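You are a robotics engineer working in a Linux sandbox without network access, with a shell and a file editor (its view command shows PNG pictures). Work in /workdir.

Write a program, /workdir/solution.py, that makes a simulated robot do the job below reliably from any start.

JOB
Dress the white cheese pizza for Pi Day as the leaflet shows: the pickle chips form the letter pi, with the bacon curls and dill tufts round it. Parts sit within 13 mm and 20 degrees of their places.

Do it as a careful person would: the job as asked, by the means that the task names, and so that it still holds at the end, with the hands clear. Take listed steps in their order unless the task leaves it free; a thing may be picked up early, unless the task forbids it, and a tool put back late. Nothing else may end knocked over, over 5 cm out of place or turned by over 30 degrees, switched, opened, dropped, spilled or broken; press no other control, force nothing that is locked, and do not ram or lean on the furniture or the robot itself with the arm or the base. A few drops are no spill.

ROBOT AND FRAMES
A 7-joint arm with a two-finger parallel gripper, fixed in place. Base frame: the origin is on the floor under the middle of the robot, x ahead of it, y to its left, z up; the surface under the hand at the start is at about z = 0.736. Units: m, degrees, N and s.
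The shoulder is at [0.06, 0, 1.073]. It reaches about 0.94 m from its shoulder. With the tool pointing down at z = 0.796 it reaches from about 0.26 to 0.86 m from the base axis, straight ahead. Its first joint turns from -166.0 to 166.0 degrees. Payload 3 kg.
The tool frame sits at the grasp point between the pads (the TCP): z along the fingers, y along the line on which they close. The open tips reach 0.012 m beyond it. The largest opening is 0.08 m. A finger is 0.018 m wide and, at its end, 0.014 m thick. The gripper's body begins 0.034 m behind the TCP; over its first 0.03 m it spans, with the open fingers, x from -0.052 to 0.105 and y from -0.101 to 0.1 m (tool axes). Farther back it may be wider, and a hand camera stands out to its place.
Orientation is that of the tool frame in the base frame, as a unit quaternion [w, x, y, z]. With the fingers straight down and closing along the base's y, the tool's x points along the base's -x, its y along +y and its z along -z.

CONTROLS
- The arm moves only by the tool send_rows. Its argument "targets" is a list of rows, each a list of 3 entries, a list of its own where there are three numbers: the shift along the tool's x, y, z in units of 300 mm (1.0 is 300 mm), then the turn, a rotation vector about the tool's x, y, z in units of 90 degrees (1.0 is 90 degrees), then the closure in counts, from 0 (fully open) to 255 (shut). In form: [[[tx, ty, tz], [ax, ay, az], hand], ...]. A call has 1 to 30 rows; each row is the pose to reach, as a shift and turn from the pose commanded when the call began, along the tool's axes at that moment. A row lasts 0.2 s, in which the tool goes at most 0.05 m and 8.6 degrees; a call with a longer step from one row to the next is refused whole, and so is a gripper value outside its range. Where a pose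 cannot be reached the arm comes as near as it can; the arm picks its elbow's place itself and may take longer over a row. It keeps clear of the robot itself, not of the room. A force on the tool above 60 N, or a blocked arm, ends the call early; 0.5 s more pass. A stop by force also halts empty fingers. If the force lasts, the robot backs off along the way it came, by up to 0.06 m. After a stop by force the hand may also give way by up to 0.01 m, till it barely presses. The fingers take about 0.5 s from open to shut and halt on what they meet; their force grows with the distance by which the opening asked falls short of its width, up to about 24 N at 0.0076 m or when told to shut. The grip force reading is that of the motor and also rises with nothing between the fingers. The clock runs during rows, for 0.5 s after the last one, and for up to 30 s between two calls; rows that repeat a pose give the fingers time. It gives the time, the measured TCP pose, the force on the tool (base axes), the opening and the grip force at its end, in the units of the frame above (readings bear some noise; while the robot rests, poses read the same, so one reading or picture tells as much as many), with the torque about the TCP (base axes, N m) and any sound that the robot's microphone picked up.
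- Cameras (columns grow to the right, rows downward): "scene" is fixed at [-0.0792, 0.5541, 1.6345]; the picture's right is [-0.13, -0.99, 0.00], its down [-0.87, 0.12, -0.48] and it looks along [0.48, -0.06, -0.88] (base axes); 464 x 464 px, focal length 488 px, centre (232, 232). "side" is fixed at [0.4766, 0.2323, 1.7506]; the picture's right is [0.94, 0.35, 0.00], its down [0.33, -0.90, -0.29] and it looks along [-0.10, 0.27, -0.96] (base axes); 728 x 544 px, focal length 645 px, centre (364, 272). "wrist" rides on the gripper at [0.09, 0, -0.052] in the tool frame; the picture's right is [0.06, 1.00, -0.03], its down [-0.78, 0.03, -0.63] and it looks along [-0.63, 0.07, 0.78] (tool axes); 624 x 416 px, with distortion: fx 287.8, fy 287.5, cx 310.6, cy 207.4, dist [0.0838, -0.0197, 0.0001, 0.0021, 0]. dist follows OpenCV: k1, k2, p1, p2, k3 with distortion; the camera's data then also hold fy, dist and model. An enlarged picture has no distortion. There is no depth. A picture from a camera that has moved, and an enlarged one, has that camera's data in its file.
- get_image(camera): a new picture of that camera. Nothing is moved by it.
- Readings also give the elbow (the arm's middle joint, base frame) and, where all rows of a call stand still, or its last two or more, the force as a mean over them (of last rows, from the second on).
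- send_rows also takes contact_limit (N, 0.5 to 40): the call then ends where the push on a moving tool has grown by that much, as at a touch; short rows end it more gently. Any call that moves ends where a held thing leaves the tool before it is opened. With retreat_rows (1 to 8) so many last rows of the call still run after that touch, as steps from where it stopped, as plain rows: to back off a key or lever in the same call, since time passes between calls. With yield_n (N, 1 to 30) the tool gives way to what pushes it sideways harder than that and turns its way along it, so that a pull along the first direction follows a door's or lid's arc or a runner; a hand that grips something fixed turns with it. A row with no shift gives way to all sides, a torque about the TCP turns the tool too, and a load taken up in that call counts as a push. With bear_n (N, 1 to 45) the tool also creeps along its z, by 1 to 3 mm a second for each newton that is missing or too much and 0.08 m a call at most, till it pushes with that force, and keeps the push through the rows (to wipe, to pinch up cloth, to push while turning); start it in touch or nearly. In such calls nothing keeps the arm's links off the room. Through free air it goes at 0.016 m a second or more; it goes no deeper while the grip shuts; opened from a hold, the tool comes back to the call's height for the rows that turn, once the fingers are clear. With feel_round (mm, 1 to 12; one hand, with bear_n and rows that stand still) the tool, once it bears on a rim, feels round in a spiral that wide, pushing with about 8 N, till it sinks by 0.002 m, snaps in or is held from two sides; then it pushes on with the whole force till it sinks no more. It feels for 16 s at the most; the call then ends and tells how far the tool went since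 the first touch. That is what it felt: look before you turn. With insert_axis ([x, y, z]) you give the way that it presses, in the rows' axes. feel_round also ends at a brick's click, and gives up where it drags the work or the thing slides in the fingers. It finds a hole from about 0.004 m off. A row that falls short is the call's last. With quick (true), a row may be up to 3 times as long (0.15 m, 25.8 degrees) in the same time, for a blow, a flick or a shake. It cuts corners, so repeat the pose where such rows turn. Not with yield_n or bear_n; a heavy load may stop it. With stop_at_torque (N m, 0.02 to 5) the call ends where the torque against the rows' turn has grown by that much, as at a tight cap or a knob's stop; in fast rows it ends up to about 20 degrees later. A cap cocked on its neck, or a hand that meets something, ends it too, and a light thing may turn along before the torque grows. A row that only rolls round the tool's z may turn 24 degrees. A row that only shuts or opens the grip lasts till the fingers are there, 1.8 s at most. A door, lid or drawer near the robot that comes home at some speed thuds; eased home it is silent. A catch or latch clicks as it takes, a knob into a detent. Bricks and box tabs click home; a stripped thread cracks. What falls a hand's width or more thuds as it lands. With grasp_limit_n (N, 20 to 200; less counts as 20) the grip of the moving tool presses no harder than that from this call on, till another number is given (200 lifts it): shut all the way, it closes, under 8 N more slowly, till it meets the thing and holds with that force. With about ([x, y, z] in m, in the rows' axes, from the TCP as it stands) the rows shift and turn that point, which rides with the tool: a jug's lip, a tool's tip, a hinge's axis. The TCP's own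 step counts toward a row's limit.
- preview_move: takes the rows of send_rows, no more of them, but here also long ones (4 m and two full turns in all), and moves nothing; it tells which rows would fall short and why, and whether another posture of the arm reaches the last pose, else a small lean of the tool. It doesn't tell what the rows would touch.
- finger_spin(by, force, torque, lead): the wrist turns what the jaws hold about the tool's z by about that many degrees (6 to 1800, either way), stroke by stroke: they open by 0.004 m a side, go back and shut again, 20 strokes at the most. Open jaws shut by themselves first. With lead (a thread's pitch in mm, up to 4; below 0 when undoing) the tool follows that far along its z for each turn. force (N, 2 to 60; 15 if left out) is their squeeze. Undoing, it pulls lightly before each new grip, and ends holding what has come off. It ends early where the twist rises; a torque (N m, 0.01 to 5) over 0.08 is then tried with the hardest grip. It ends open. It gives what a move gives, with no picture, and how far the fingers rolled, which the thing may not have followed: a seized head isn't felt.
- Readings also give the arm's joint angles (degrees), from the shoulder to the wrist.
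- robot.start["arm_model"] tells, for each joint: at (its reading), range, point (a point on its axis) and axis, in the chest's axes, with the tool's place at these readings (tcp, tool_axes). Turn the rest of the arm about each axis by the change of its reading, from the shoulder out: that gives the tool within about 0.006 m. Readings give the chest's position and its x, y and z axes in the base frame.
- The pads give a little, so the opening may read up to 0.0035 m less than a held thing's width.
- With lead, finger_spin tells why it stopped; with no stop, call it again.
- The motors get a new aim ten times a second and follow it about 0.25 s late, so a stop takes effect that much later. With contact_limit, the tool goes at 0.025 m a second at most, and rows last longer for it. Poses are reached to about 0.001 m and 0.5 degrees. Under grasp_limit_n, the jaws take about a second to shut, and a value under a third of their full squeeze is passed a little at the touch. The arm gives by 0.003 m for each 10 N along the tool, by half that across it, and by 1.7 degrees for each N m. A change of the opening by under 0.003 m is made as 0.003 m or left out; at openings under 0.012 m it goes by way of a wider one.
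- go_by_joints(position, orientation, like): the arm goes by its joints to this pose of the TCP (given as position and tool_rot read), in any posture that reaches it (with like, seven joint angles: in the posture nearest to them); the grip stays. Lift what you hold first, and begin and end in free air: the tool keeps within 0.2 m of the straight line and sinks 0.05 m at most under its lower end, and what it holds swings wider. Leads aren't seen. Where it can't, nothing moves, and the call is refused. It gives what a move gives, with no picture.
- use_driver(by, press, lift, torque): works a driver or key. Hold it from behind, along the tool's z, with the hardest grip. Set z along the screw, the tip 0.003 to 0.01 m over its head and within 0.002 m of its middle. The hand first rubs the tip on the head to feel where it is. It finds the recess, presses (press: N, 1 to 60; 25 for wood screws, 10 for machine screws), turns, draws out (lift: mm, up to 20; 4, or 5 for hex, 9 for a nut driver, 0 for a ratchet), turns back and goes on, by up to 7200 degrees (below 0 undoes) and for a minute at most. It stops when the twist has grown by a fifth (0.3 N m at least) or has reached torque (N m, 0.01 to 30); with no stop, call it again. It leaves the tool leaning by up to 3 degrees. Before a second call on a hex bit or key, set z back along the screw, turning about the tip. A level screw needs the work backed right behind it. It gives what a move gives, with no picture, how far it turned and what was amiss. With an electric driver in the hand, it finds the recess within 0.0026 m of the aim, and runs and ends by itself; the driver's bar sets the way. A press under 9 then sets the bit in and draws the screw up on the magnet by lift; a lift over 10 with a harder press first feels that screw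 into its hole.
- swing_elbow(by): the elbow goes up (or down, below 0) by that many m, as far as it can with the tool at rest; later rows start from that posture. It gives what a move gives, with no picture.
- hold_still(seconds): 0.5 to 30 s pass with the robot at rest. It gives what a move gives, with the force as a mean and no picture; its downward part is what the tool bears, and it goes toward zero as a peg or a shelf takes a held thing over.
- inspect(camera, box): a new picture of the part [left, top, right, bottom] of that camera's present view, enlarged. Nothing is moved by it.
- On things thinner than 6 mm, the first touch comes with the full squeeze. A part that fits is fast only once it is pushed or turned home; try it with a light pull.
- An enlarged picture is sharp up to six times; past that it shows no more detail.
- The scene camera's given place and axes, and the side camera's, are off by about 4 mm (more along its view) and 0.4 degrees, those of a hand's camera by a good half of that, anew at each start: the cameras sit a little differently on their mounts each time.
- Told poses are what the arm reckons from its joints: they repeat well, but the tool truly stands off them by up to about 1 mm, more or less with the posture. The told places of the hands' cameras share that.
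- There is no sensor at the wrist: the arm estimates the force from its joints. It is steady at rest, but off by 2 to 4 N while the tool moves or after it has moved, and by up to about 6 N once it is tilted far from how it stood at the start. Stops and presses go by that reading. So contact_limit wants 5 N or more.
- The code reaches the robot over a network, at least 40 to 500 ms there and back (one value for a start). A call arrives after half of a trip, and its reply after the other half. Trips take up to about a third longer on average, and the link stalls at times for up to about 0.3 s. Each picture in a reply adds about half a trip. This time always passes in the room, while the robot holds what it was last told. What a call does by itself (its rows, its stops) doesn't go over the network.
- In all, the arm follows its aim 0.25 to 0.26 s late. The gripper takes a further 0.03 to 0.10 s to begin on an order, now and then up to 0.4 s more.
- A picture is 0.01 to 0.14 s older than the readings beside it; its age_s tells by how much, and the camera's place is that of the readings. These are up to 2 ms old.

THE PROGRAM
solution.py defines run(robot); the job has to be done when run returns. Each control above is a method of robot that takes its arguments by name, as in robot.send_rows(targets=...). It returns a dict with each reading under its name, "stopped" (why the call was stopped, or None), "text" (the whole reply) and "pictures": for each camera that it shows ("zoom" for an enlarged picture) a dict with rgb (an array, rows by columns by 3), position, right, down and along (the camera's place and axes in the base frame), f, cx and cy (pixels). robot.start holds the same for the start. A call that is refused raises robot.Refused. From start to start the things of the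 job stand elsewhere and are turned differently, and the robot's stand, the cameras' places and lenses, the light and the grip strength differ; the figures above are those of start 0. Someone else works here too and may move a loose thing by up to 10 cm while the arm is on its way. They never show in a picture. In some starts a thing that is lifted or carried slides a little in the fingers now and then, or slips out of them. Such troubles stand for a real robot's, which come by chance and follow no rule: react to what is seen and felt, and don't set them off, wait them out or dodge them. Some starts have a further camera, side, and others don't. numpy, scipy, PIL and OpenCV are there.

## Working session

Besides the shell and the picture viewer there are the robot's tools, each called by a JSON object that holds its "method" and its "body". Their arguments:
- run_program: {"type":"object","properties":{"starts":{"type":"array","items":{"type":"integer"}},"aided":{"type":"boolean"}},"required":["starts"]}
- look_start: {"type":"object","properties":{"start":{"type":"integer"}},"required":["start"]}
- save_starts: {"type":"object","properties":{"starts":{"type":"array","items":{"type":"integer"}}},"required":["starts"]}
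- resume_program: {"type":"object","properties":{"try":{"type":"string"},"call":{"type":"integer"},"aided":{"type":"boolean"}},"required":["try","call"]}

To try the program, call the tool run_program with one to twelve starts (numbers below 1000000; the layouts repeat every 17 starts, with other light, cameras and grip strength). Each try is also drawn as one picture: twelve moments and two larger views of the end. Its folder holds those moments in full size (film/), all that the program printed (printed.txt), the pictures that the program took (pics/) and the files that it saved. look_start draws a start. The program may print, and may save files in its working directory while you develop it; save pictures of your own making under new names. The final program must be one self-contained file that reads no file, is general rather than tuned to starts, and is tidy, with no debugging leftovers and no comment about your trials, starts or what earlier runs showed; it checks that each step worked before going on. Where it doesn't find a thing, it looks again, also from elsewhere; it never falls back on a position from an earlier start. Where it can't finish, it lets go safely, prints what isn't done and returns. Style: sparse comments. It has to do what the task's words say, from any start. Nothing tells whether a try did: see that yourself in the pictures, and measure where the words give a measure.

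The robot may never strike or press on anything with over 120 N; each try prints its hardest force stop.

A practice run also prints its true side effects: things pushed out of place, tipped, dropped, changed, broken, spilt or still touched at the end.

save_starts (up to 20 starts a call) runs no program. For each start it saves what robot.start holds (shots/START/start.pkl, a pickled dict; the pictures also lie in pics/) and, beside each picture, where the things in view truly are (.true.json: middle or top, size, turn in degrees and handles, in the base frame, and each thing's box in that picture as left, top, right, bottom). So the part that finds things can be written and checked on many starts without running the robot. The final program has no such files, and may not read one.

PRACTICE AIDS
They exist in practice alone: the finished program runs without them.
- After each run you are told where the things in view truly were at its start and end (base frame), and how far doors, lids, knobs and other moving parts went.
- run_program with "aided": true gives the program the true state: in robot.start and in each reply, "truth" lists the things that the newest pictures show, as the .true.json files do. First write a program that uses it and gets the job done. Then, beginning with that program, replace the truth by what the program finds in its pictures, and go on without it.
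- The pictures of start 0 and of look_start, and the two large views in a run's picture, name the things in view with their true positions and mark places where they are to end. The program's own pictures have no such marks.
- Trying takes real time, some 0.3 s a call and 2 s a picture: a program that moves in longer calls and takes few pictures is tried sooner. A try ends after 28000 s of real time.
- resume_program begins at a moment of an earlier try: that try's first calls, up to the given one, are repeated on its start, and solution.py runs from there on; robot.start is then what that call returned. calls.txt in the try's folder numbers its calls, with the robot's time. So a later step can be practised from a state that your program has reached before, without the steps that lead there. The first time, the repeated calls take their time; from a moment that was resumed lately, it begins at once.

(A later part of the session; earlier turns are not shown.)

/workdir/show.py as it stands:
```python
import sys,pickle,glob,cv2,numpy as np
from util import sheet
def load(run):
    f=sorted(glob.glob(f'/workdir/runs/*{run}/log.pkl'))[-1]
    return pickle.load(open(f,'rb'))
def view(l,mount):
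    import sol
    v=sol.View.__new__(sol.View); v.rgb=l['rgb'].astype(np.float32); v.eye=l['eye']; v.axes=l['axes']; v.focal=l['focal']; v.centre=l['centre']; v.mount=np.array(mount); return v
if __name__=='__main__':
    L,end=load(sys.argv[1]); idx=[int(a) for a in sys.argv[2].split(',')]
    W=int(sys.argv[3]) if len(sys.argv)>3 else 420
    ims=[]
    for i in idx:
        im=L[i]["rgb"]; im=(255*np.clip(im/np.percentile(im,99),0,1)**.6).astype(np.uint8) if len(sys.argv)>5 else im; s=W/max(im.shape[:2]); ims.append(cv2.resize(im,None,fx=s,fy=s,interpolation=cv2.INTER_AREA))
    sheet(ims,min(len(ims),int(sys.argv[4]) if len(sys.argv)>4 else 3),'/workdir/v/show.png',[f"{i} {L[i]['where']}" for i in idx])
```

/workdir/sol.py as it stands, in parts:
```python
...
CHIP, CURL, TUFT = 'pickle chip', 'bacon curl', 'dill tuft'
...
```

{"method": "run_program", "body": {"starts": [110,111,112,113,114,115,116,117,118,119], "aided": false}}

```text
start 110: the program ran to its end; ended at 550 s after 388 calls; force stops 0; side effects: none; picture: runs/078_start110/film.png
truly, at the start (base frame, m): pickle chip middle [0.183, 0.566, 0.752], turned -41.0 degrees; pickle chip middle [0.143, 0.603, 0.752], turned -88.0 degrees; pickle chip middle [0.107, 0.64, 0.752], turned 152.0 degrees; pickle chip middle [0.074, 0.678, 0.752], turned -142.0 degrees; pickle chip middle [0.221, 0.604, 0.752], turned 97.0 degrees; pickle chip middle [0.184, 0.64, 0.752], turned -49.0 degrees; pickle chip middle [0.146, 0.677, 0.752], turned -26.0 degrees; pickle chip middle [0.111, 0.718, 0.752], turned 157.0 degrees; pickle chip middle [0.26, 0.641, 0.752], turned -144.0 degrees; pickle chip middle [0.224, 0.678, 0.752], turned 141.0 degrees; pickle chip middle [0.185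, 0.714, 0.752], turned -45.0 degrees; pickle chip middle [0.148, 0.753, 0.752], turned -109.0 degrees; pickle chip middle [0.298, 0.676, 0.752], turned -172.0 degrees; bacon curl middle [0.614, 0.254, 0.755], turned 72.0 degrees; bacon curl middle [0.641, 0.339, 0.755], turned -106.0 degrees; bacon curl middle [0.68, 0.383, 0.755], turned 45.0 degrees
truly, at the end (base frame, m): pickle chip middle [0.461, 0.578, 0.772], turned -78.0 degrees; pickle chip middle [0.49, 0.562, 0.772], turned -73.0 degrees; pickle chip middle [0.421, 0.461, 0.772], turned 105.0 degrees; pickle chip middle [0.495, 0.534, 0.772], turned -78.0 degrees; pickle chip middle [0.418, 0.428, 0.772], turned 102.0 degrees; pickle chip middle [0.405, 0.522, 0.772], turned -76.0 degrees; pickle chip middle [0.502, 0.507, 0.772], turned -77.0 degrees; pickle chip middle [0.507, 0.478, 0.772], turned 103.0 degrees; pickle chip middle [0.437, 0.521, 0.772], turned -75.0 degrees; pickle chip middle [0.467, 0.526, 0.772], turned 104.0 degrees; pickle chip middle [0.478, 0.473, 0.772], turned -75.0 degrees; pickle chip middle [0.449, 0.466, 0.772], turned -75.0 degrees; pickle chip middle [0.514, 0.449, 0.772], turned 103.0 degrees; bacon curl middle [0.462, 0.418, 0.774], turned -76.0 degrees; bacon curl middle [0.536, 0.513, 0.774], turned -74.0 degrees; bacon curl middle [0.412, 0.555, 0.774], turned -76.0 degrees
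The pizza is dressed.

start 111: the program ran to its end; ended at 624 s after 415 calls; force stops 0; side effects: none; picture: runs/078_start111/film.png
truly, at the start (base frame, m): pickle chip middle [0.283, 0.511, 0.751], turned -41.0 degrees; pickle chip middle [0.243, 0.55, 0.751], turned -89.0 degrees; pickle chip middle [0.207, 0.588, 0.751], turned 151.0 degrees; pickle chip middle [0.173, 0.628, 0.751], turned -142.0 degrees; pickle chip middle [0.323, 0.55, 0.751], turned 96.0 degrees; pickle chip middle [0.285, 0.586, 0.751], turned -49.0 degrees; pickle chip middle [0.247, 0.625, 0.751], turned -27.0 degrees; pickle chip middle [0.212, 0.668, 0.751], turned 156.0 degrees; pickle chip middle [0.363, 0.586, 0.751], turned -145.0 degrees; pickle chip middle [0.327, 0.625, 0.751], turned 140.0 degrees; pickle chip middle [0.287, 0.663, 0.751], turned -46.0 degrees; pickle chip middle [0.25, 0.703, 0.751], turned -110.0 degrees; pickle chip middle [0.402, 0.622, 0.751], turned -173.0 degrees; bacon curl middle [0.751, 0.191, 0.753], turned 19.0 degrees; bacon curl middle [0.778, 0.285, 0.753], turned 137.0 degrees; bacon curl middle [0.773, 0.324, 0.753], turned -8.0 degrees
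truly, at the end (base frame, m): pickle chip middle [0.637, 0.503, 0.77], turned -110.0 degrees; pickle chip middle [0.652, 0.478, 0.77], turned -107.0 degrees; pickle chip middle [0.521, 0.399, 0.77], turned 70.0 degrees; pickle chip middle [0.587, 0.469, 0.77], turned -109.0 degrees; pickle chip middle [0.539, 0.423, 0.77], turned 70.0 degrees; pickle chip middle [0.561, 0.483, 0.77], turned -109.0 degrees; pickle chip middle [0.642, 0.451, 0.77], turned -108.0 degrees; pickle chip middle [0.595, 0.408, 0.77], turned -108.0 degrees; pickle chip middle [0.623, 0.395, 0.77], turned -108.0 degrees; pickle chip middle [0.632, 0.423, 0.77], turned 71.0 degrees; pickle chip middle [0.614, 0.457, 0.77], turned -109.0 degrees; pickle chip middle [0.567, 0.417, 0.77], turned -108.0 degrees; pickle chip middle [0.612, 0.367, 0.77], turned -108.0 degrees; bacon curl middle [0.551, 0.368, 0.772], turned -108.0 degrees; bacon curl middle [0.666, 0.411, 0.772], turned -111.0 degrees; bacon curl middle [0.583, 0.51, 0.772], turned -106.0 degrees
The pizza is dressed.

start 112: the program ran to its end; ended at 670 s after 449 calls; force stops 0; side effects: none; picture: runs/078_start112/film.png
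truly, at the start (base frame, m): pickle chip middle [0.339, 0.561, 0.754], turned -55.0 degrees; pickle chip middle [0.309, 0.608, 0.754], turned -103.0 degrees; pickle chip middle [0.282, 0.655, 0.754], turned 137.0 degrees; pickle chip middle [0.259, 0.702, 0.754], turned -156.0 degrees; pickle chip middle [0.387, 0.589, 0.754], turned 83.0 degrees; pickle chip middle [0.359, 0.634, 0.754], turned -63.0 degrees; pickle chip middle [0.331, 0.682, 0.754], turned -41.0 degrees; pickle chip middle [0.306, 0.732, 0.754], turned 143.0 degrees; pickle chip middle [0.435, 0.616, 0.754], turned -159.0 degrees; pickle chip middle [0.409, 0.662, 0.754], turned 126.0 degrees; pickle chip middle [0.379, 0.709, 0.754], turned -59.0 degrees; pickle chip middle [0.353, 0.757, 0.754], turned -124.0 degrees; pickle chip middle [0.482, 0.641, 0.754], turned 173.0 degrees; bacon curl middle [0.757, 0.202, 0.757], turned -110.0 degrees; bacon curl middle [0.8, 0.239, 0.757], turned -158.0 degrees; bacon curl middle [0.851, 0.315, 0.757], turned -118.0 degrees
truly, at the end (base frame, m): pickle chip middle [0.582, 0.498, 0.776], turned -100.0 degrees; pickle chip middle [0.606, 0.47, 0.776], turned -99.0 degrees; pickle chip middle [0.487, 0.395, 0.776], turned 80.0 degrees; pickle chip middle [0.59, 0.406, 0.776], turned -100.0 degrees; pickle chip middle [0.469, 0.366, 0.776], turned 77.0 degrees; pickle chip middle [0.595, 0.439, 0.776], turned -100.0 degrees; pickle chip middle [0.578, 0.345, 0.776], turned -99.0 degrees; pickle chip middle [0.553, 0.385, 0.776], turned 79.0 degrees; pickle chip middle [0.585, 0.376, 0.776], turned -100.0 degrees; pickle chip middle [0.519, 0.392, 0.776], turned 80.0 degrees; pickle chip middle [0.53, 0.452, 0.776], turned -99.0 degrees; pickle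 chip middle [0.502, 0.466, 0.776], turned -99.0 degrees; pickle chip middle [0.564, 0.444, 0.776], turned -100.0 degrees; bacon curl middle [0.506, 0.34, 0.778], turned -101.0 degrees; bacon curl middle [0.63, 0.4, 0.778], turned -101.0 degrees; bacon curl middle [0.521, 0.495, 0.778], turned -99.0 degrees
The pizza is dressed.

start 113: the program ran to its end; ended at 753 s after 400 calls; force stops 0; side effects: none; picture: runs/078_start113/film.png
truly, at the start (base frame, m): pickle chip middle [0.211, 0.597, 0.746], turned -43.0 degrees; pickle chip middle [0.169, 0.639, 0.746], turned -90.0 degrees; pickle chip middle [0.131, 0.682, 0.746], turned 149.0 degrees; pickle chip middle [0.096, 0.724, 0.746], turned -144.0 degrees; pickle chip middle [0.254, 0.638, 0.746], turned 95.0 degrees; pickle chip middle [0.215, 0.678, 0.746], turned -51.0 degrees; pickle chip middle [0.175, 0.72, 0.746], turned -28.0 degrees; pickle chip middle [0.138, 0.766, 0.746], turned 155.0 degrees; pickle chip middle [0.298, 0.676, 0.746], turned -146.0 degrees; pickle chip middle [0.26, 0.718, 0.746], turned 138.0 degrees; pickle chip middle [0.219, 0.759, 0.746], turned -47.0 degrees; pickle chip middle [0.18, 0.803, 0.746], turned -111.0 degrees; pickle chip middle [0.34, 0.713, 0.746], turned -175.0 degrees; bacon curl middle [0.649, 0.306, 0.749], turned -69.0 degrees; bacon curl middle [0.675, 0.362, 0.749], turned -95.0 degrees; bacon curl middle [0.718, 0.372, 0.749], turned 15.0 degrees
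truly, at the end (base frame, m): pickle chip middle [0.396, 0.55, 0.767], turned -24.0 degrees; pickle chip middle [0.427, 0.563, 0.767], turned 156.0 degrees; pickle chip middle [0.466, 0.437, 0.767], turned 155.0 degrees; pickle chip middle [0.451, 0.547, 0.767], turned 156.0 degrees; pickle chip middle [0.487, 0.414, 0.767], turned 150.0 degrees; pickle chip middle [0.506, 0.52, 0.767], turned -26.0 degrees; pickle chip middle [0.535, 0.505, 0.767], turned -26.0 degrees; pickle chip middle [0.44, 0.519, 0.767], turned 154.0 degrees; pickle chip middle [0.48, 0.532, 0.767], turned 153.0 degrees; pickle chip middle [0.405, 0.469, 0.767], turned 155.0 degrees; pickle chip middle [0.475, 0.467, 0.767], turned -26.0 degrees; pickle chip middle [0.49, 0.492, 0.767], turned 154.0 degrees; pickle chip middle [0.423, 0.492, 0.767], turned 155.0 degrees; bacon curl middle [0.52, 0.44, 0.769], turned -27.0 degrees; bacon curl middle [0.383, 0.494, 0.769], turned -23.0 degrees; bacon curl middle [0.497, 0.568, 0.769], turned -26.0 degrees
The pizza is dressed.

start 114: the program ran to its end; ended at 616 s after 398 calls; force stops 0; side effects: none; picture: runs/078_start114/film.png
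truly, at the start (base frame, m): pickle chip middle [0.239, 0.605, 0.759], turned -38.0 degrees; pickle chip middle [0.194, 0.643, 0.759], turned -85.0 degrees; pickle chip middle [0.153, 0.682, 0.759], turned 154.0 degrees; pickle chip middle [0.115, 0.721, 0.759], turned -139.0 degrees; pickle chip middle [0.278, 0.649, 0.759], turned 100.0 degrees; pickle chip middle [0.236, 0.685, 0.759], turned -46.0 degrees; pickle chip middle [0.193, 0.723, 0.759], turned -23.0 degrees; pickle chip middle [0.153, 0.766, 0.759], turned 160.0 degrees; pickle chip middle [0.318, 0.69, 0.759], turned -141.0 degrees; pickle chip middle [0.277, 0.728, 0.759], turned 143.0 degrees; pickle chip middle [0.233, 0.765, 0.759], turned -42.0 degrees; pickle chip middle [0.191, 0.805, 0.759], turned -106.0 degrees; pickle chip middle [0.356, 0.73, 0.759], turned -170.0 degrees; bacon curl middle [0.593, 0.309, 0.762], turned 74.0 degrees; bacon curl middle [0.631, 0.324, 0.762], turned 92.0 degrees; bacon curl middle [0.669, 0.346, 0.762], turned -32.0 degrees
truly, at the end (base frame, m): pickle chip middle [0.421, 0.506, 0.778], turned 10.0 degrees; pickle chip middle [0.435, 0.532, 0.778], turned -170.0 degrees; pickle chip middle [0.538, 0.457, 0.778], turned -171.0 degrees; pickle chip middle [0.523, 0.545, 0.778], turned -170.0 degrees; pickle chip middle [0.568, 0.451, 0.778], turned -173.0 degrees; pickle chip middle [0.463, 0.536, 0.778], turned 9.0 degrees; pickle chip middle [0.495, 0.54, 0.778], turned 11.0 degrees; pickle chip middle [0.473, 0.448, 0.778], turned -169.0 degrees; pickle chip middle [0.553, 0.55, 0.778], turned -170.0 degrees; pickle chip middle [0.475, 0.478, 0.778], turned -170.0 degrees; pickle chip middle [0.526, 0.515, 0.778], turned 10.0 degrees; pickle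 chip middle [0.53, 0.485, 0.778], turned -167.0 degrees; pickle chip middle [0.472, 0.507, 0.778], turned -169.0 degrees; bacon curl middle [0.578, 0.495, 0.78], turned 9.0 degrees; bacon curl middle [0.44, 0.455, 0.78], turned 9.0 degrees; bacon curl middle [0.489, 0.575, 0.78], turned 11.0 degrees
The pizza is dressed.

start 115: the program ran to its end; ended at 575 s after 397 calls; force stops 0; side effects: none; picture: runs/078_start115/film.png
truly, at the start (base frame, m): pickle chip middle [0.293, 0.513, 0.747], turned -50.0 degrees; pickle chip middle [0.259, 0.558, 0.747], turned -98.0 degrees; pickle chip middle [0.228, 0.603, 0.747], turned 142.0 degrees; pickle chip middle [0.201, 0.648, 0.747], turned -151.0 degrees; pickle chip middle [0.339, 0.546, 0.747], turned 87.0 degrees; pickle chip middle [0.307, 0.589, 0.747], turned -58.0 degrees; pickle chip middle [0.275, 0.634, 0.747], turned -36.0 degrees; pickle chip middle [0.246, 0.682, 0.747], turned 147.0 degrees; pickle chip middle [0.385, 0.576, 0.747], turned -154.0 degrees; pickle chip middle [0.355, 0.621, 0.747], turned 131.0 degrees; pickle chip middle [0.321, 0.665, 0.747], turned -55.0 degrees; pickle chip middle [0.29, 0.711, 0.747], turned -119.0 degrees; pickle chip middle [0.43, 0.606, 0.747], turned 178.0 degrees; bacon curl middle [0.639, 0.197, 0.75], turned 118.0 degrees; bacon curl middle [0.695, 0.235, 0.75], turned -31.0 degrees; bacon curl middle [0.728, 0.28, 0.75], turned -136.0 degrees
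truly, at the end (base frame, m): pickle chip middle [0.478, 0.496, 0.769], turned -34.0 degrees; pickle chip middle [0.514, 0.505, 0.769], turned 148.0 degrees; pickle chip middle [0.535, 0.364, 0.769], turned 146.0 degrees; pickle chip middle [0.591, 0.447, 0.769], turned 146.0 degrees; pickle chip middle [0.554, 0.337, 0.769], turned 142.0 degrees; pickle chip middle [0.537, 0.485, 0.769], turned -35.0 degrees; pickle chip middle [0.565, 0.465, 0.769], turned -35.0 degrees; pickle chip middle [0.571, 0.422, 0.769], turned 147.0 degrees; pickle chip middle [0.619, 0.428, 0.769], turned 146.0 degrees; pickle chip middle [0.55, 0.395, 0.769], turned 147.0 degrees; pickle chip middle [0.477, 0.408, 0.769], turned -32.0 degrees; pickle chip middle [0.521, 0.456, 0.769], turned 147.0 degrees; pickle chip middle [0.499, 0.43, 0.769], turned 146.0 degrees; bacon curl middle [0.591, 0.361, 0.772], turned -34.0 degrees; bacon curl middle [0.456, 0.44, 0.772], turned -34.0 degrees; bacon curl middle [0.588, 0.499, 0.772], turned -34.0 degrees
The pizza is dressed.

start 116: the program ran to its end; ended at 637 s after 400 calls; force stops 0; side effects: none; picture: runs/078_start116/film.png
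truly, at the start (base frame, m): pickle chip middle [0.257, 0.559, 0.746], turned -33.0 degrees; pickle chip middle [0.209, 0.594, 0.746], turned -81.0 degrees; pickle chip middle [0.165, 0.629, 0.746], turned 159.0 degrees; pickle chip middle [0.124, 0.665, 0.746], turned -134.0 degrees; pickle chip middle [0.293, 0.606, 0.746], turned 105.0 degrees; pickle chip middle [0.248, 0.639, 0.746], turned -41.0 degrees; pickle chip middle [0.202, 0.674, 0.746], turned -19.0 degrees; pickle chip middle [0.158, 0.713, 0.746], turned 165.0 degrees; pickle chip middle [0.33, 0.65, 0.746], turned -137.0 degrees; pickle chip middle [0.286, 0.685, 0.746], turned 148.0 degrees; pickle chip middle [0.238, 0.719, 0.746], turned -37.0 degrees; pickle chip middle [0.193, 0.756, 0.746], turned -102.0 degrees; pickle chip middle [0.365, 0.694, 0.746], turned -165.0 degrees; bacon curl middle [0.679, 0.333, 0.747], turned 24.0 degrees; bacon curl middle [0.714, 0.401, 0.747], turned 95.0 degrees; bacon curl middle [0.799, 0.419, 0.747], turned 108.0 degrees
truly, at the end (base frame, m): pickle chip middle [0.458, 0.595, 0.765], turned -51.0 degrees; pickle chip middle [0.492, 0.595, 0.765], turned -50.0 degrees; pickle chip middle [0.482, 0.441, 0.765], turned 127.0 degrees; pickle chip middle [0.433, 0.522, 0.765], turned 130.0 degrees; pickle chip middle [0.468, 0.473, 0.765], turned 130.0 degrees; pickle chip middle [0.46, 0.534, 0.765], turned -51.0 degrees; pickle chip middle [0.507, 0.571, 0.765], turned -50.0 degrees; pickle chip middle [0.562, 0.501, 0.765], turned 129.0 degrees; pickle chip middle [0.542, 0.525, 0.765], turned 127.0 degrees; pickle chip middle [0.523, 0.548, 0.765], turned 129.0 degrees; pickle chip middle [0.485, 0.551, 0.765], turned -51.0 degrees; pickle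 chip middle [0.519, 0.509, 0.765], turned -49.0 degrees; pickle chip middle [0.494, 0.491, 0.765], turned 129.0 degrees; bacon curl middle [0.526, 0.453, 0.767], turned -51.0 degrees; bacon curl middle [0.553, 0.57, 0.767], turned -51.0 degrees; bacon curl middle [0.422, 0.556, 0.767], turned -52.0 degrees
The pizza is dressed.

start 117: the program ran to its end; ended at 580 s after 415 calls; force stops 0; side effects: none; picture: runs/078_start117/film.png
truly, at the start (base frame, m): pickle chip middle [0.266, 0.567, 0.747], turned -45.0 degrees; pickle chip middle [0.224, 0.613, 0.747], turned -93.0 degrees; pickle chip middle [0.187, 0.659, 0.747], turned 147.0 degrees; pickle chip middle [0.153, 0.705, 0.747], turned -146.0 degrees; pickle chip middle [0.313, 0.607, 0.747], turned 92.0 degrees; pickle chip middle [0.274, 0.651, 0.747], turned -53.0 degrees; pickle chip middle [0.235, 0.697, 0.747], turned -31.0 degrees; pickle chip middle [0.199, 0.747, 0.747], turned 152.0 degrees; pickle chip middle [0.36, 0.644, 0.747], turned -149.0 degrees; pickle chip middle [0.323, 0.69, 0.747], turned 136.0 degrees; pickle chip middle [0.282, 0.735, 0.747], turned -50.0 degrees; pickle chip middle [0.244, 0.783, 0.747], turned -114.0 degrees; pickle chip middle [0.406, 0.681, 0.747], turned -177.0 degrees; bacon curl middle [0.665, 0.292, 0.748], turned -70.0 degrees; bacon curl middle [0.717, 0.298, 0.748], turned -42.0 degrees; bacon curl middle [0.798, 0.329, 0.748], turned -75.0 degrees
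truly, at the end (base frame, m): pickle chip middle [0.464, 0.481, 0.766], turned -3.0 degrees; pickle chip middle [0.487, 0.506, 0.766], turned 178.0 degrees; pickle chip middle [0.568, 0.406, 0.766], turned 177.0 degrees; pickle chip middle [0.543, 0.499, 0.766], turned 178.0 degrees; pickle chip middle [0.596, 0.395, 0.766], turned 174.0 degrees; pickle chip middle [0.516, 0.501, 0.766], turned -4.0 degrees; pickle chip middle [0.603, 0.495, 0.766], turned -4.0 degrees; pickle chip middle [0.504, 0.414, 0.766], turned 177.0 degrees; pickle chip middle [0.574, 0.497, 0.766], turned 176.0 degrees; pickle chip middle [0.511, 0.442, 0.766], turned 177.0 degrees; pickle chip middle [0.515, 0.471, 0.766], turned -2.0 degrees; pickle chip middle [0.567, 0.438, 0.766], turned 177.0 degrees; pickle chip middle [0.569, 0.467, 0.766], turned 177.0 degrees; bacon curl middle [0.618, 0.434, 0.768], turned -4.0 degrees; bacon curl middle [0.473, 0.428, 0.768], turned -4.0 degrees; bacon curl middle [0.547, 0.535, 0.768], turned -5.0 degrees
The pizza is dressed.

start 118: the program ran to its end; ended at 686 s after 385 calls; force stops 0; side effects: none; picture: runs/078_start118/film.png
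truly, at the start (base frame, m): pickle chip middle [0.238, 0.563, 0.745], turned -24.0 degrees; pickle chip middle [0.189, 0.588, 0.745], turned -72.0 degrees; pickle chip middle [0.144, 0.614, 0.745], turned 168.0 degrees; pickle chip middle [0.101, 0.641, 0.745], turned -126.0 degrees; pickle chip middle [0.264, 0.61, 0.745], turned 113.0 degrees; pickle chip middle [0.219, 0.634, 0.745], turned -32.0 degrees; pickle chip middle [0.172, 0.66, 0.745], turned -10.0 degrees; pickle chip middle [0.126, 0.69, 0.745], turned 173.0 degrees; pickle chip middle [0.292, 0.656, 0.745], turned -128.0 degrees; pickle chip middle [0.246, 0.682, 0.745], turned 157.0 degrees; pickle chip middle [0.198, 0.706, 0.745], turned -29.0 degrees; pickle chip middle [0.152, 0.734, 0.745], turned -93.0 degrees; pickle chip middle [0.318, 0.701, 0.745], turned -156.0 degrees; bacon curl middle [0.622, 0.307, 0.748], turned 3.0 degrees; bacon curl middle [0.659, 0.348, 0.748], turned -53.0 degrees; bacon curl middle [0.731, 0.418, 0.748], turned 8.0 degrees
truly, at the end (base frame, m): pickle chip middle [0.42, 0.54, 0.766], turned -6.0 degrees; pickle chip middle [0.445, 0.564, 0.766], turned -5.0 degrees; pickle chip middle [0.557, 0.441, 0.766], turned 170.0 degrees; pickle chip middle [0.527, 0.455, 0.766], turned 173.0 degrees; pickle chip middle [0.475, 0.558, 0.766], turned 172.0 degrees; pickle chip middle [0.538, 0.55, 0.766], turned -6.0 degrees; pickle chip middle [0.569, 0.546, 0.766], turned -7.0 degrees; pickle chip middle [0.506, 0.554, 0.766], turned 173.0 degrees; pickle chip middle [0.467, 0.495, 0.766], turned 174.0 degrees; pickle chip middle [0.458, 0.465, 0.766], turned 174.0 degrees; pickle chip middle [0.531, 0.518, 0.766], turned -6.0 degrees; pickle chip middle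 [0.473, 0.527, 0.766], turned 174.0 degrees; pickle chip middle [0.527, 0.487, 0.766], turned 175.0 degrees; bacon curl middle [0.583, 0.481, 0.769], turned -6.0 degrees; bacon curl middle [0.426, 0.483, 0.769], turned -8.0 degrees; bacon curl middle [0.511, 0.593, 0.769], turned -6.0 degrees
The pizza is dressed.

start 119: the program ran to its end; ended at 751 s after 392 calls; force stops 0; side effects: none; picture: runs/078_start119/film.png
truly, at the start (base frame, m): pickle chip middle [0.251, 0.586, 0.749], turned -31.0 degrees; pickle chip middle [0.205, 0.617, 0.749], turned -79.0 degrees; pickle chip middle [0.162, 0.648, 0.749], turned 161.0 degrees; pickle chip middle [0.123, 0.68, 0.749], turned -132.0 degrees; pickle chip middle [0.283, 0.631, 0.749], turned 107.0 degrees; pickle chip middle [0.24, 0.66, 0.749], turned -39.0 degrees; pickle chip middle [0.196, 0.691, 0.749], turned -17.0 degrees; pickle chip middle [0.153, 0.726, 0.749], turned 167.0 degrees; pickle chip middle [0.315, 0.674, 0.749], turned -135.0 degrees; pickle chip middle [0.273, 0.705, 0.749], turned 150.0 degrees; pickle chip middle [0.228, 0.734, 0.749], turned -35.0 degrees; pickle chip middle [0.185, 0.767, 0.749], turned -100.0 degrees; pickle chip middle [0.347, 0.715, 0.749], turned -163.0 degrees; bacon curl middle [0.656, 0.318, 0.751], turned -23.0 degrees; bacon curl middle [0.644, 0.358, 0.751], turned 22.0 degrees; bacon curl middle [0.692, 0.418, 0.751], turned 179.0 degrees
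truly, at the end (base frame, m): pickle chip middle [0.433, 0.594, 0.769], turned -36.0 degrees; pickle chip middle [0.466, 0.602, 0.769], turned -35.0 degrees; pickle chip middle [0.501, 0.448, 0.769], turned 141.0 degrees; pickle chip middle [0.513, 0.567, 0.769], turned 140.0 degrees; pickle chip middle [0.485, 0.472, 0.769], turned 144.0 degrees; pickle chip middle [0.538, 0.549, 0.769], turned -36.0 degrees; pickle chip middle [0.562, 0.53, 0.769], turned -35.0 degrees; pickle chip middle [0.452, 0.534, 0.769], turned 145.0 degrees; pickle chip middle [0.488, 0.584, 0.769], turned -35.0 degrees; pickle chip middle [0.428, 0.514, 0.769], turned 144.0 degrees; pickle chip middle [0.472, 0.559, 0.769], turned -35.0 degrees; pickle chip middle [0.498, 0.5, 0.769], turned 146.0 degrees; pickle chip middle [0.517, 0.525, 0.769], turned 146.0 degrees; bacon curl middle [0.539, 0.468, 0.771], turned -40.0 degrees; bacon curl middle [0.411, 0.542, 0.771], turned -32.0 degrees; bacon curl middle [0.535, 0.598, 0.771], turned -36.0 degrees
The pizza is dressed.
```

```bash
cd /workdir && cmp solution.py runs/078_start110/solution.py && echo SAME; cat fin.py; echo ------; cat ev.py | head -80; echo ------; ls runs/078_start110 runs/078_start110/film; python fin.py 078
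```

```text
SAME
# fin.py RUNPREFIX: last overview and last pictures of each try
import sys,glob,cv2,numpy as np,os
from util import sheet
ims=[];lab=[]
for d in sorted(glob.glob(f'runs/{sys.argv[1]}*')):
    fs=sorted(glob.glob(d+'/pics/*_zoom.png'),key=lambda f:int(os.path.basename(f).split('_')[0]))
    for f in fs[-3:]:
        im=cv2.imread(f)[...,::-1].astype(np.float32); im=(255*np.clip(im/np.percentile(im,99),0,1)**.7).astype(np.uint8); s=210/max(im.shape[:2]); ims.append(cv2.resize(im,None,fx=s,fy=s,interpolation=cv2.INTER_AREA)); lab.append(d[-3:])
sheet(ims,6,'v/show.png',lab)
------
# ev.py PATTERN : end state against the program's places
import sys,glob,re,numpy as np
from sol import *
from show import load
for f in sorted(glob.glob(f'runs/{sys.argv[1]}*/log.pkl')):
    r=f.split('/')[1]; L,e=load(r); t=open(f'runs/{r}/trace.txt').read(); s=f"{r} carries {t.count('> carry')} reviews {t.count('> review')} left {len(re.findall(r'#\d+ (?:go|feel).*left the tool',t))}"
    for kind in KINDS:
        pl=[p for p in e['places'] if p['kind']==kind]
        if kind!=TUFT and 'truth' in e:
            last={}
            T=[(complex(*x['centre'][:2]),x['yaw'],x.get('tilt',0)) for l in [e,L[-1]] for x in l['truth'] or [] if x['name']==kind]
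        else: T=[(p['xy'],999 if p['turn'] is None else p['turn'],0) for p in e['parts'] if p['kind']==kind]
        if not T or not pl: continue
        m=[(p,min(T,key=lambda x:abs(x[0]-p['xy']))) for p in pl]
        s+=f" | {kind[-4:]} {max(abs(p['xy']-x[0]) for p,x in m)*1e3:.1f}mm {max(abs(wrap(p['turn']-x[1],SYMMETRY[kind])) for p,x in m):.0f}deg T{max(x[2] for p,x in m):.0f}"
    print(s,'|',open(f'runs/{r}/printed.txt').read().strip()[-70:])
------
runs/078_start110:
calls.txt
film
film.png
pics
printed.txt
solution.py

runs/078_start110/film:
00_0s.png
01_25s.png
02_50s.png
03_85s.png
04_107s.png
05_140s.png
06_176s.png
07_224s.png
08_281s.png
09_369s.png
10_459s.png
11_550s.png
```

View /workdir/runs/078_start112/film.png

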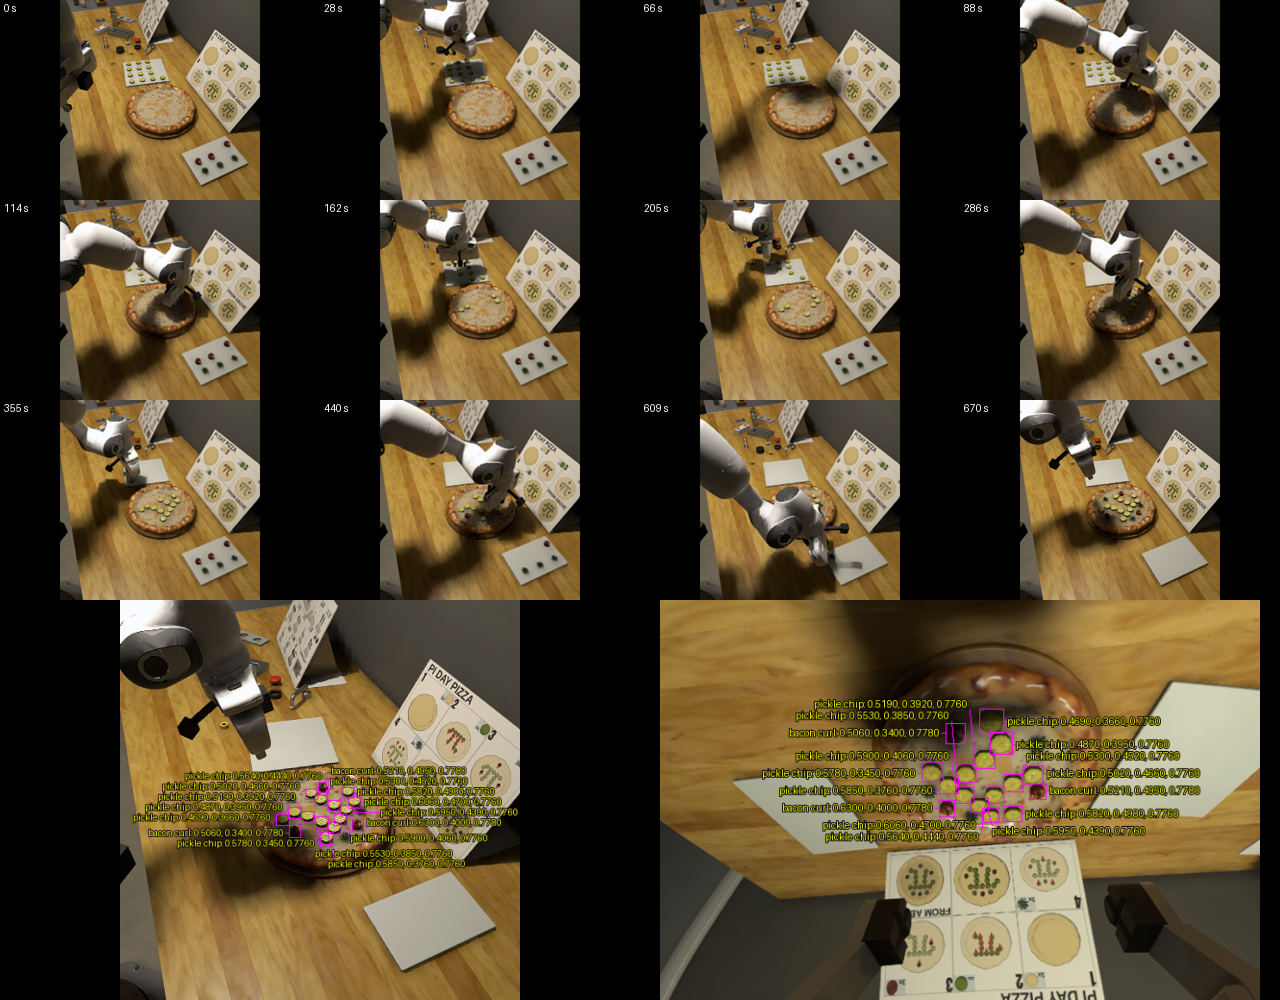

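View /workdir/v/show.png

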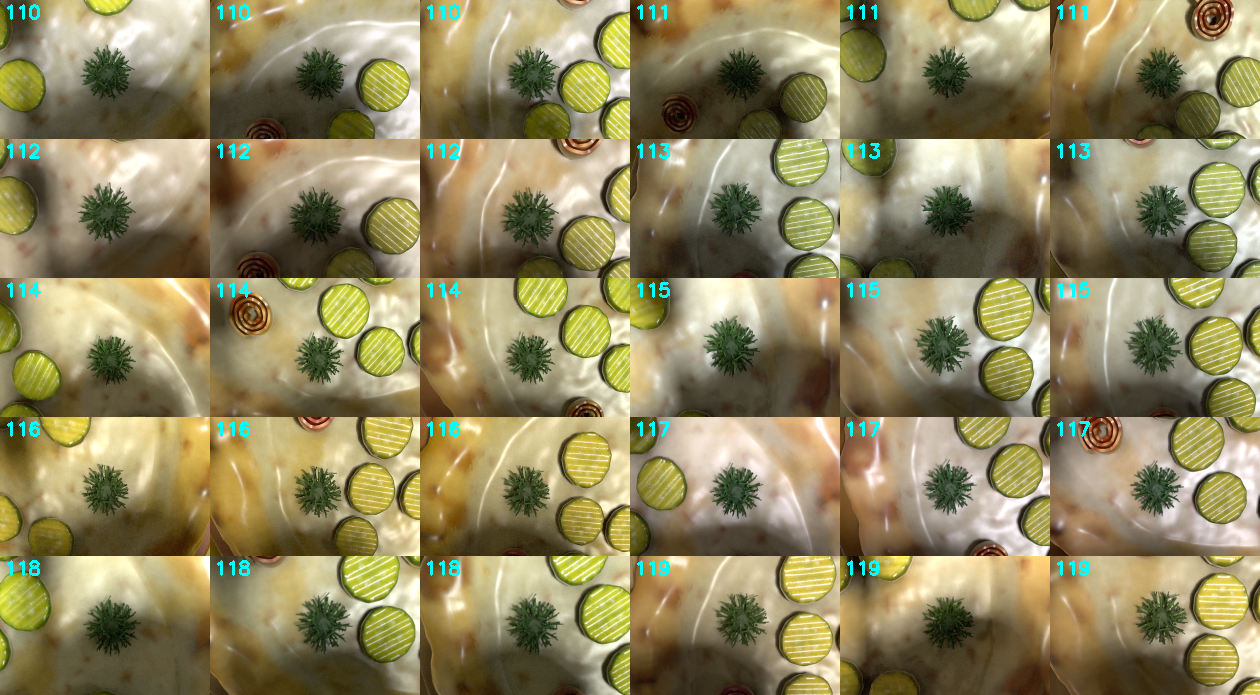

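```bash
cd /workdir && sed -n 100,135p runs/078_start112/calls.txt | cut -c1-220; ls runs/078_start112/pics | tail -24; for s in 110 111 112 113 114 115 116 117 118 119; do echo $s $(grep -ci "left the\|thud\|slip" runs/078_start$s/calls.txt); done; grep -n "^def \|^class \|    def " solution.py | sed -n 60,140p
```

```text
100 162.4 s send_rows
101 162.6 s inspect
102 164.3 s send_rows
103 166.2 s send_rows
104 167.5 s send_rows
105 169.6 s send_rows
106 169.7 s inspect
107 172.9 s send_rows
108 173.1 s inspect
109 174.7 s send_rows
110 176.5 s send_rows
111 178.0 s send_rows
112 179.9 s send_rows
113 180.1 s inspect
114 182.4 s send_rows
115 182.6 s inspect
116 184.3 s send_rows
117 186.2 s send_rows
118 187.5 s send_rows
119 189.6 s send_rows
120 189.7 s inspect
121 192.7 s send_rows
122 192.9 s inspect
123 194.5 s send_rows
124 196.3 s send_rows
125 197.6 s send_rows
126 199.5 s send_rows
127 199.7 s inspect
128 204.6 s send_rows
129 204.8 s inspect
130 206.6 s send_rows
131 208.4 s send_rows
132 209.7 s send_rows
133 211.8 s send_rows
134 212.0 s inspect
135 216.1 s send_rows
476_zoom.json
476_zoom.png
477_zoom.json
477_zoom.png
478_zoom.json
478_zoom.png
481_zoom.json
481_zoom.png
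483_zoom.json
483_zoom.png
485_zoom.json
485_zoom.png
487_zoom.json
487_zoom.png
489_zoom.json
489_zoom.png
491_zoom.json
491_zoom.png
493_zoom.json
493_zoom.png
495_zoom.json
495_zoom.png
497_zoom.json
497_zoom.png
110 0
111 0
112 0
113 0
114 0
115 0
116 0
117 0
118 0
119 0
510:    def turn(self, kind, tops):
528:class Pizza:
535:    def at(self, spots):
538:    def within(self, xy):
542:def find_pizza(view, z):
556:def fit_pizza(view, pizza, outline):
571:    def scores(shift):
584:def freckles(view, spots, z):
592:def cheese_height(first, second, pizza):
600:def cheese_shift(first, second, pizza):
614:def pose(xy, z, yaw, tilt=0.):
619:def attitude(yaw, tilt):
623:def backed(at, height):
629:def hand_points(at):
633:def reach_left(at):
640:def closure(width):
644:class Arm:
645:    def __init__(self, robot):
656:    def note(self, reply):
664:    def room(self, at):
668:    def is_at(self, goal):
671:    def route(self, goal, step):
672:        def line(a, b, length):
685:    def send(self, steps, **options):
697:    def go(self, goal, step=.04):
708:    def feel(self, goal, step):
721:    def swing(self, goal):
732:    def rise(self, z):
736:    def set_hand(self, width):
741:    def facing(self, target, eye, yaw, off_axis=27):
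747:    def look(self, points=None):
761:    def look_round(self, xy, z, radius):
764:    def touch(self, xy, z):
796:def tip_height(part, tilt):
801:def grasp_pose(part, yaw, tilt):
809:def finger_span(part):
814:def finger_room(part, yaw, tilt, others):
827:def grip_width(part, yaw):
833:def flank_cost(part, yaw):
845:class Way:
855:class Job:
856:    def __init__(self, robot):
868:    def stand_back(self, xy, back, above, side=0, z=None):
877:    def find_pizza(self):
890:    def read_leaflet(self):
907:    def measure_pizza(self):
928:    def measure_cheese(self):
944:    def radius(self, kind):
947:    def count(self, kind):
950:    def on_board(self, xy):
953:    def on_pizza(self, xy):
956:    def surface(self, xy):
961:    def guesses(self, view, centre, kind):
974:    def sight(self, view, centre, kind):
983:    def survey(self):
1006:    def choose(self, kind, seen, found):
1014:        def doubt(sighting):
1032:    def calibrate(self):
1064:    def prepare(self):
1076:    def sequence(self, order):
1080:        def cost(drawn):
1092:    def turn_of(self, part, views):
1099:    def examine(self, part):
1122:    def pizza_stayed(self, view, xy):
1135:    def place(self, drawn, spread=1):
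1138:    def occupant(self, drawn):
1149:    def others(self, part):
1152:    def gap(self, xy, but):
1155:    def free_spots(self, part, needed):
1164:    def grasp_cost(self, part, yaw, tilt, others):
1178:    def headroom(self, at, others):
1185:    def room_for_fingers(self, part, yaw, tilt, others):
1197:    def best_way(self, part, goals, instead=None):
1214:    def goals(self, drawn, part):
1231:    def hover_pose(self, at):
1234:    def lift(self):
1237:    def look_down(self, part):
1240:    def lower(self, at):
1246:    def pick(self, part, yaw, tilt):
1270:    def release(self):
1276:    def put_back(self):
```

```bash
cd /workdir && cat > chk78.py <<'EOF'
import glob, numpy as np
from scipy.optimize import linear_sum_assignment as lsa
from sol import *
from show import load
E={
110:"461 578 -78;490 562 -73;421 461 105;495 534 -78;418 428 102;405 522 -76;502 507 -77;507 478 103;437 521 -75;467 526 104;478 473 -75;449 466 -75;514 449 103;462 418 -76;536 513 -74;412 555 -76",
111:"637 503 -110;652 478 -107;521 399 70;587 469 -109;539 423 70;561 483 -109;642 451 -108;595 408 -108;623 395 -108;632 423 71;614 457 -109;567 417 -108;612 367 -108;551 368 -108;666 411 -111;583 510 -106",
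112:"582 498 -100;606 470 -99;487 395 80;590 406 -100;469 366 77;595 439 -100;578 345 -99;553 385 79;585 376 -100;519 392 80;530 452 -99;502 466 -99;564 444 -100;506 340 -101;630 400 -101;521 495 -99",
113:"396 550 -24;427 563 156;466 437 155;451 547 156;487 414 150;506 520 -26;535 505 -26;440 519 154;480 532 153;405 469 155;475 467 -26;490 492 154;423 492 155;520 440 -27;383 494 -23;497 568 -26",
114:"421 506 10;435 532 -170;538 457 -171;523 545 -170;568 451 -173;463 536 9;495 540 11;473 448 -169;553 550 -170;475 478 -170;526 515 10;530 485 -167;472 507 -169;578 495 9;440 455 9;489 575 11",
115:"478 496 -34;514 505 148;535 364 146;591 447 146;554 337 142;537 485 -35;565 465 -35;571 422 147;619 428 146;550 395 147;477 408 -32;521 456 147;499 430 146;591 361 -34;456 440 -34;588 499 -34",
116:"458 595 -51;492 595 -50;482 441 127;433 522 130;468 473 130;460 534 -51;507 571 -50;562 501 129;542 525 127;523 548 129;485 551 -51;519 509 -49;494 491 129;526 453 -51;553 570 -51;422 556 -52",
117:"464 481 -3;487 506 178;568 406 177;543 499 178;596 395 174;516 501 -4;603 495 -4;504 414 177;574 497 176;511 442 177;515 471 -2;567 438 177;569 467 177;618 434 -4;473 428 -4;547 535 -5",
118:"420 540 -6;445 564 -5;557 441 170;527 455 173;475 558 172;538 550 -6;569 546 -7;506 554 173;467 495 174;458 465 174;531 518 -6;473 527 174;527 487 175;583 481 -6;426 483 -8;511 593 -6",
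119:"433 594 -36;466 602 -35;501 448 141;513 567 140;485 472 144;538 549 -36;562 530 -35;452 534 145;488 584 -35;428 514 144;472 559 -35;498 500 146;517 525 146;539 468 -40;411 542 -32;535 598 -36"}
ref=None
for f in sorted(glob.glob('runs/0[5-7]*/log.pkl'),reverse=True):
    r=f.split('/')[1]
    if int(r[:3])>70: continue
    try:
        L,e=load(r); pl=e['places']
        if len(pl)==19: ref=pl; print('leaflet pattern from',r); break
    except Exception: pass
pl=[p for p in ref if p['kind']==CHIP]+[p for p in ref if p['kind']==CURL]
P=np.array([p['xy'] for p in pl]); P-=P.mean(); A=np.array([p['turn'] for p in pl])
for s,t in E.items():
    a=np.array([x.split() for x in t.split(';')],float); Q=(a[:,0]+1j*a[:,1])/1e3; Q-=Q.mean(); best=None
    for th in range(0,360,10):
        m=np.exp(1j*np.radians(th))
        for _ in range(4):
            D=abs((m*P)[:,None]-Q[None])**2; D[:13,13:]=D[13:,:13]=9
            j=lsa(D)[1]; m=(Q[j]*P.conj()).sum()/(abs(P)**2).sum()
        err=abs(m*P-Q[j])
        if best is None or err.max()<best[0]: best=(err.max(),m,j)
    err,m,j=best; d=(a[j,2]-A-np.degrees(np.angle(m))+90)%180-90
    print(s,f'worst {err*1e3:.1f} mm, {abs(d).max():.0f} deg, scale {abs(m):.3f}')
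EOF
python chk78.py; cmp solution.py runs/078_start110/solution.py && echo SAME
```

```text
leaflet pattern from 068_start87
110 worst 4.9 mm, 4 deg, scale 0.978
111 worst 3.1 mm, 3 deg, scale 0.975
112 worst 4.1 mm, 2 deg, scale 1.085
113 worst 3.1 mm, 4 deg, scale 1.020
114 worst 5.3 mm, 4 deg, scale 0.981
115 worst 5.4 mm, 4 deg, scale 1.093
116 worst 6.0 mm, 3 deg, scale 0.979
117 worst 3.6 mm, 2 deg, scale 0.984
118 worst 3.7 mm, 3 deg, scale 1.056
119 worst 2.9 mm, 4 deg, scale 1.018
SAME
```

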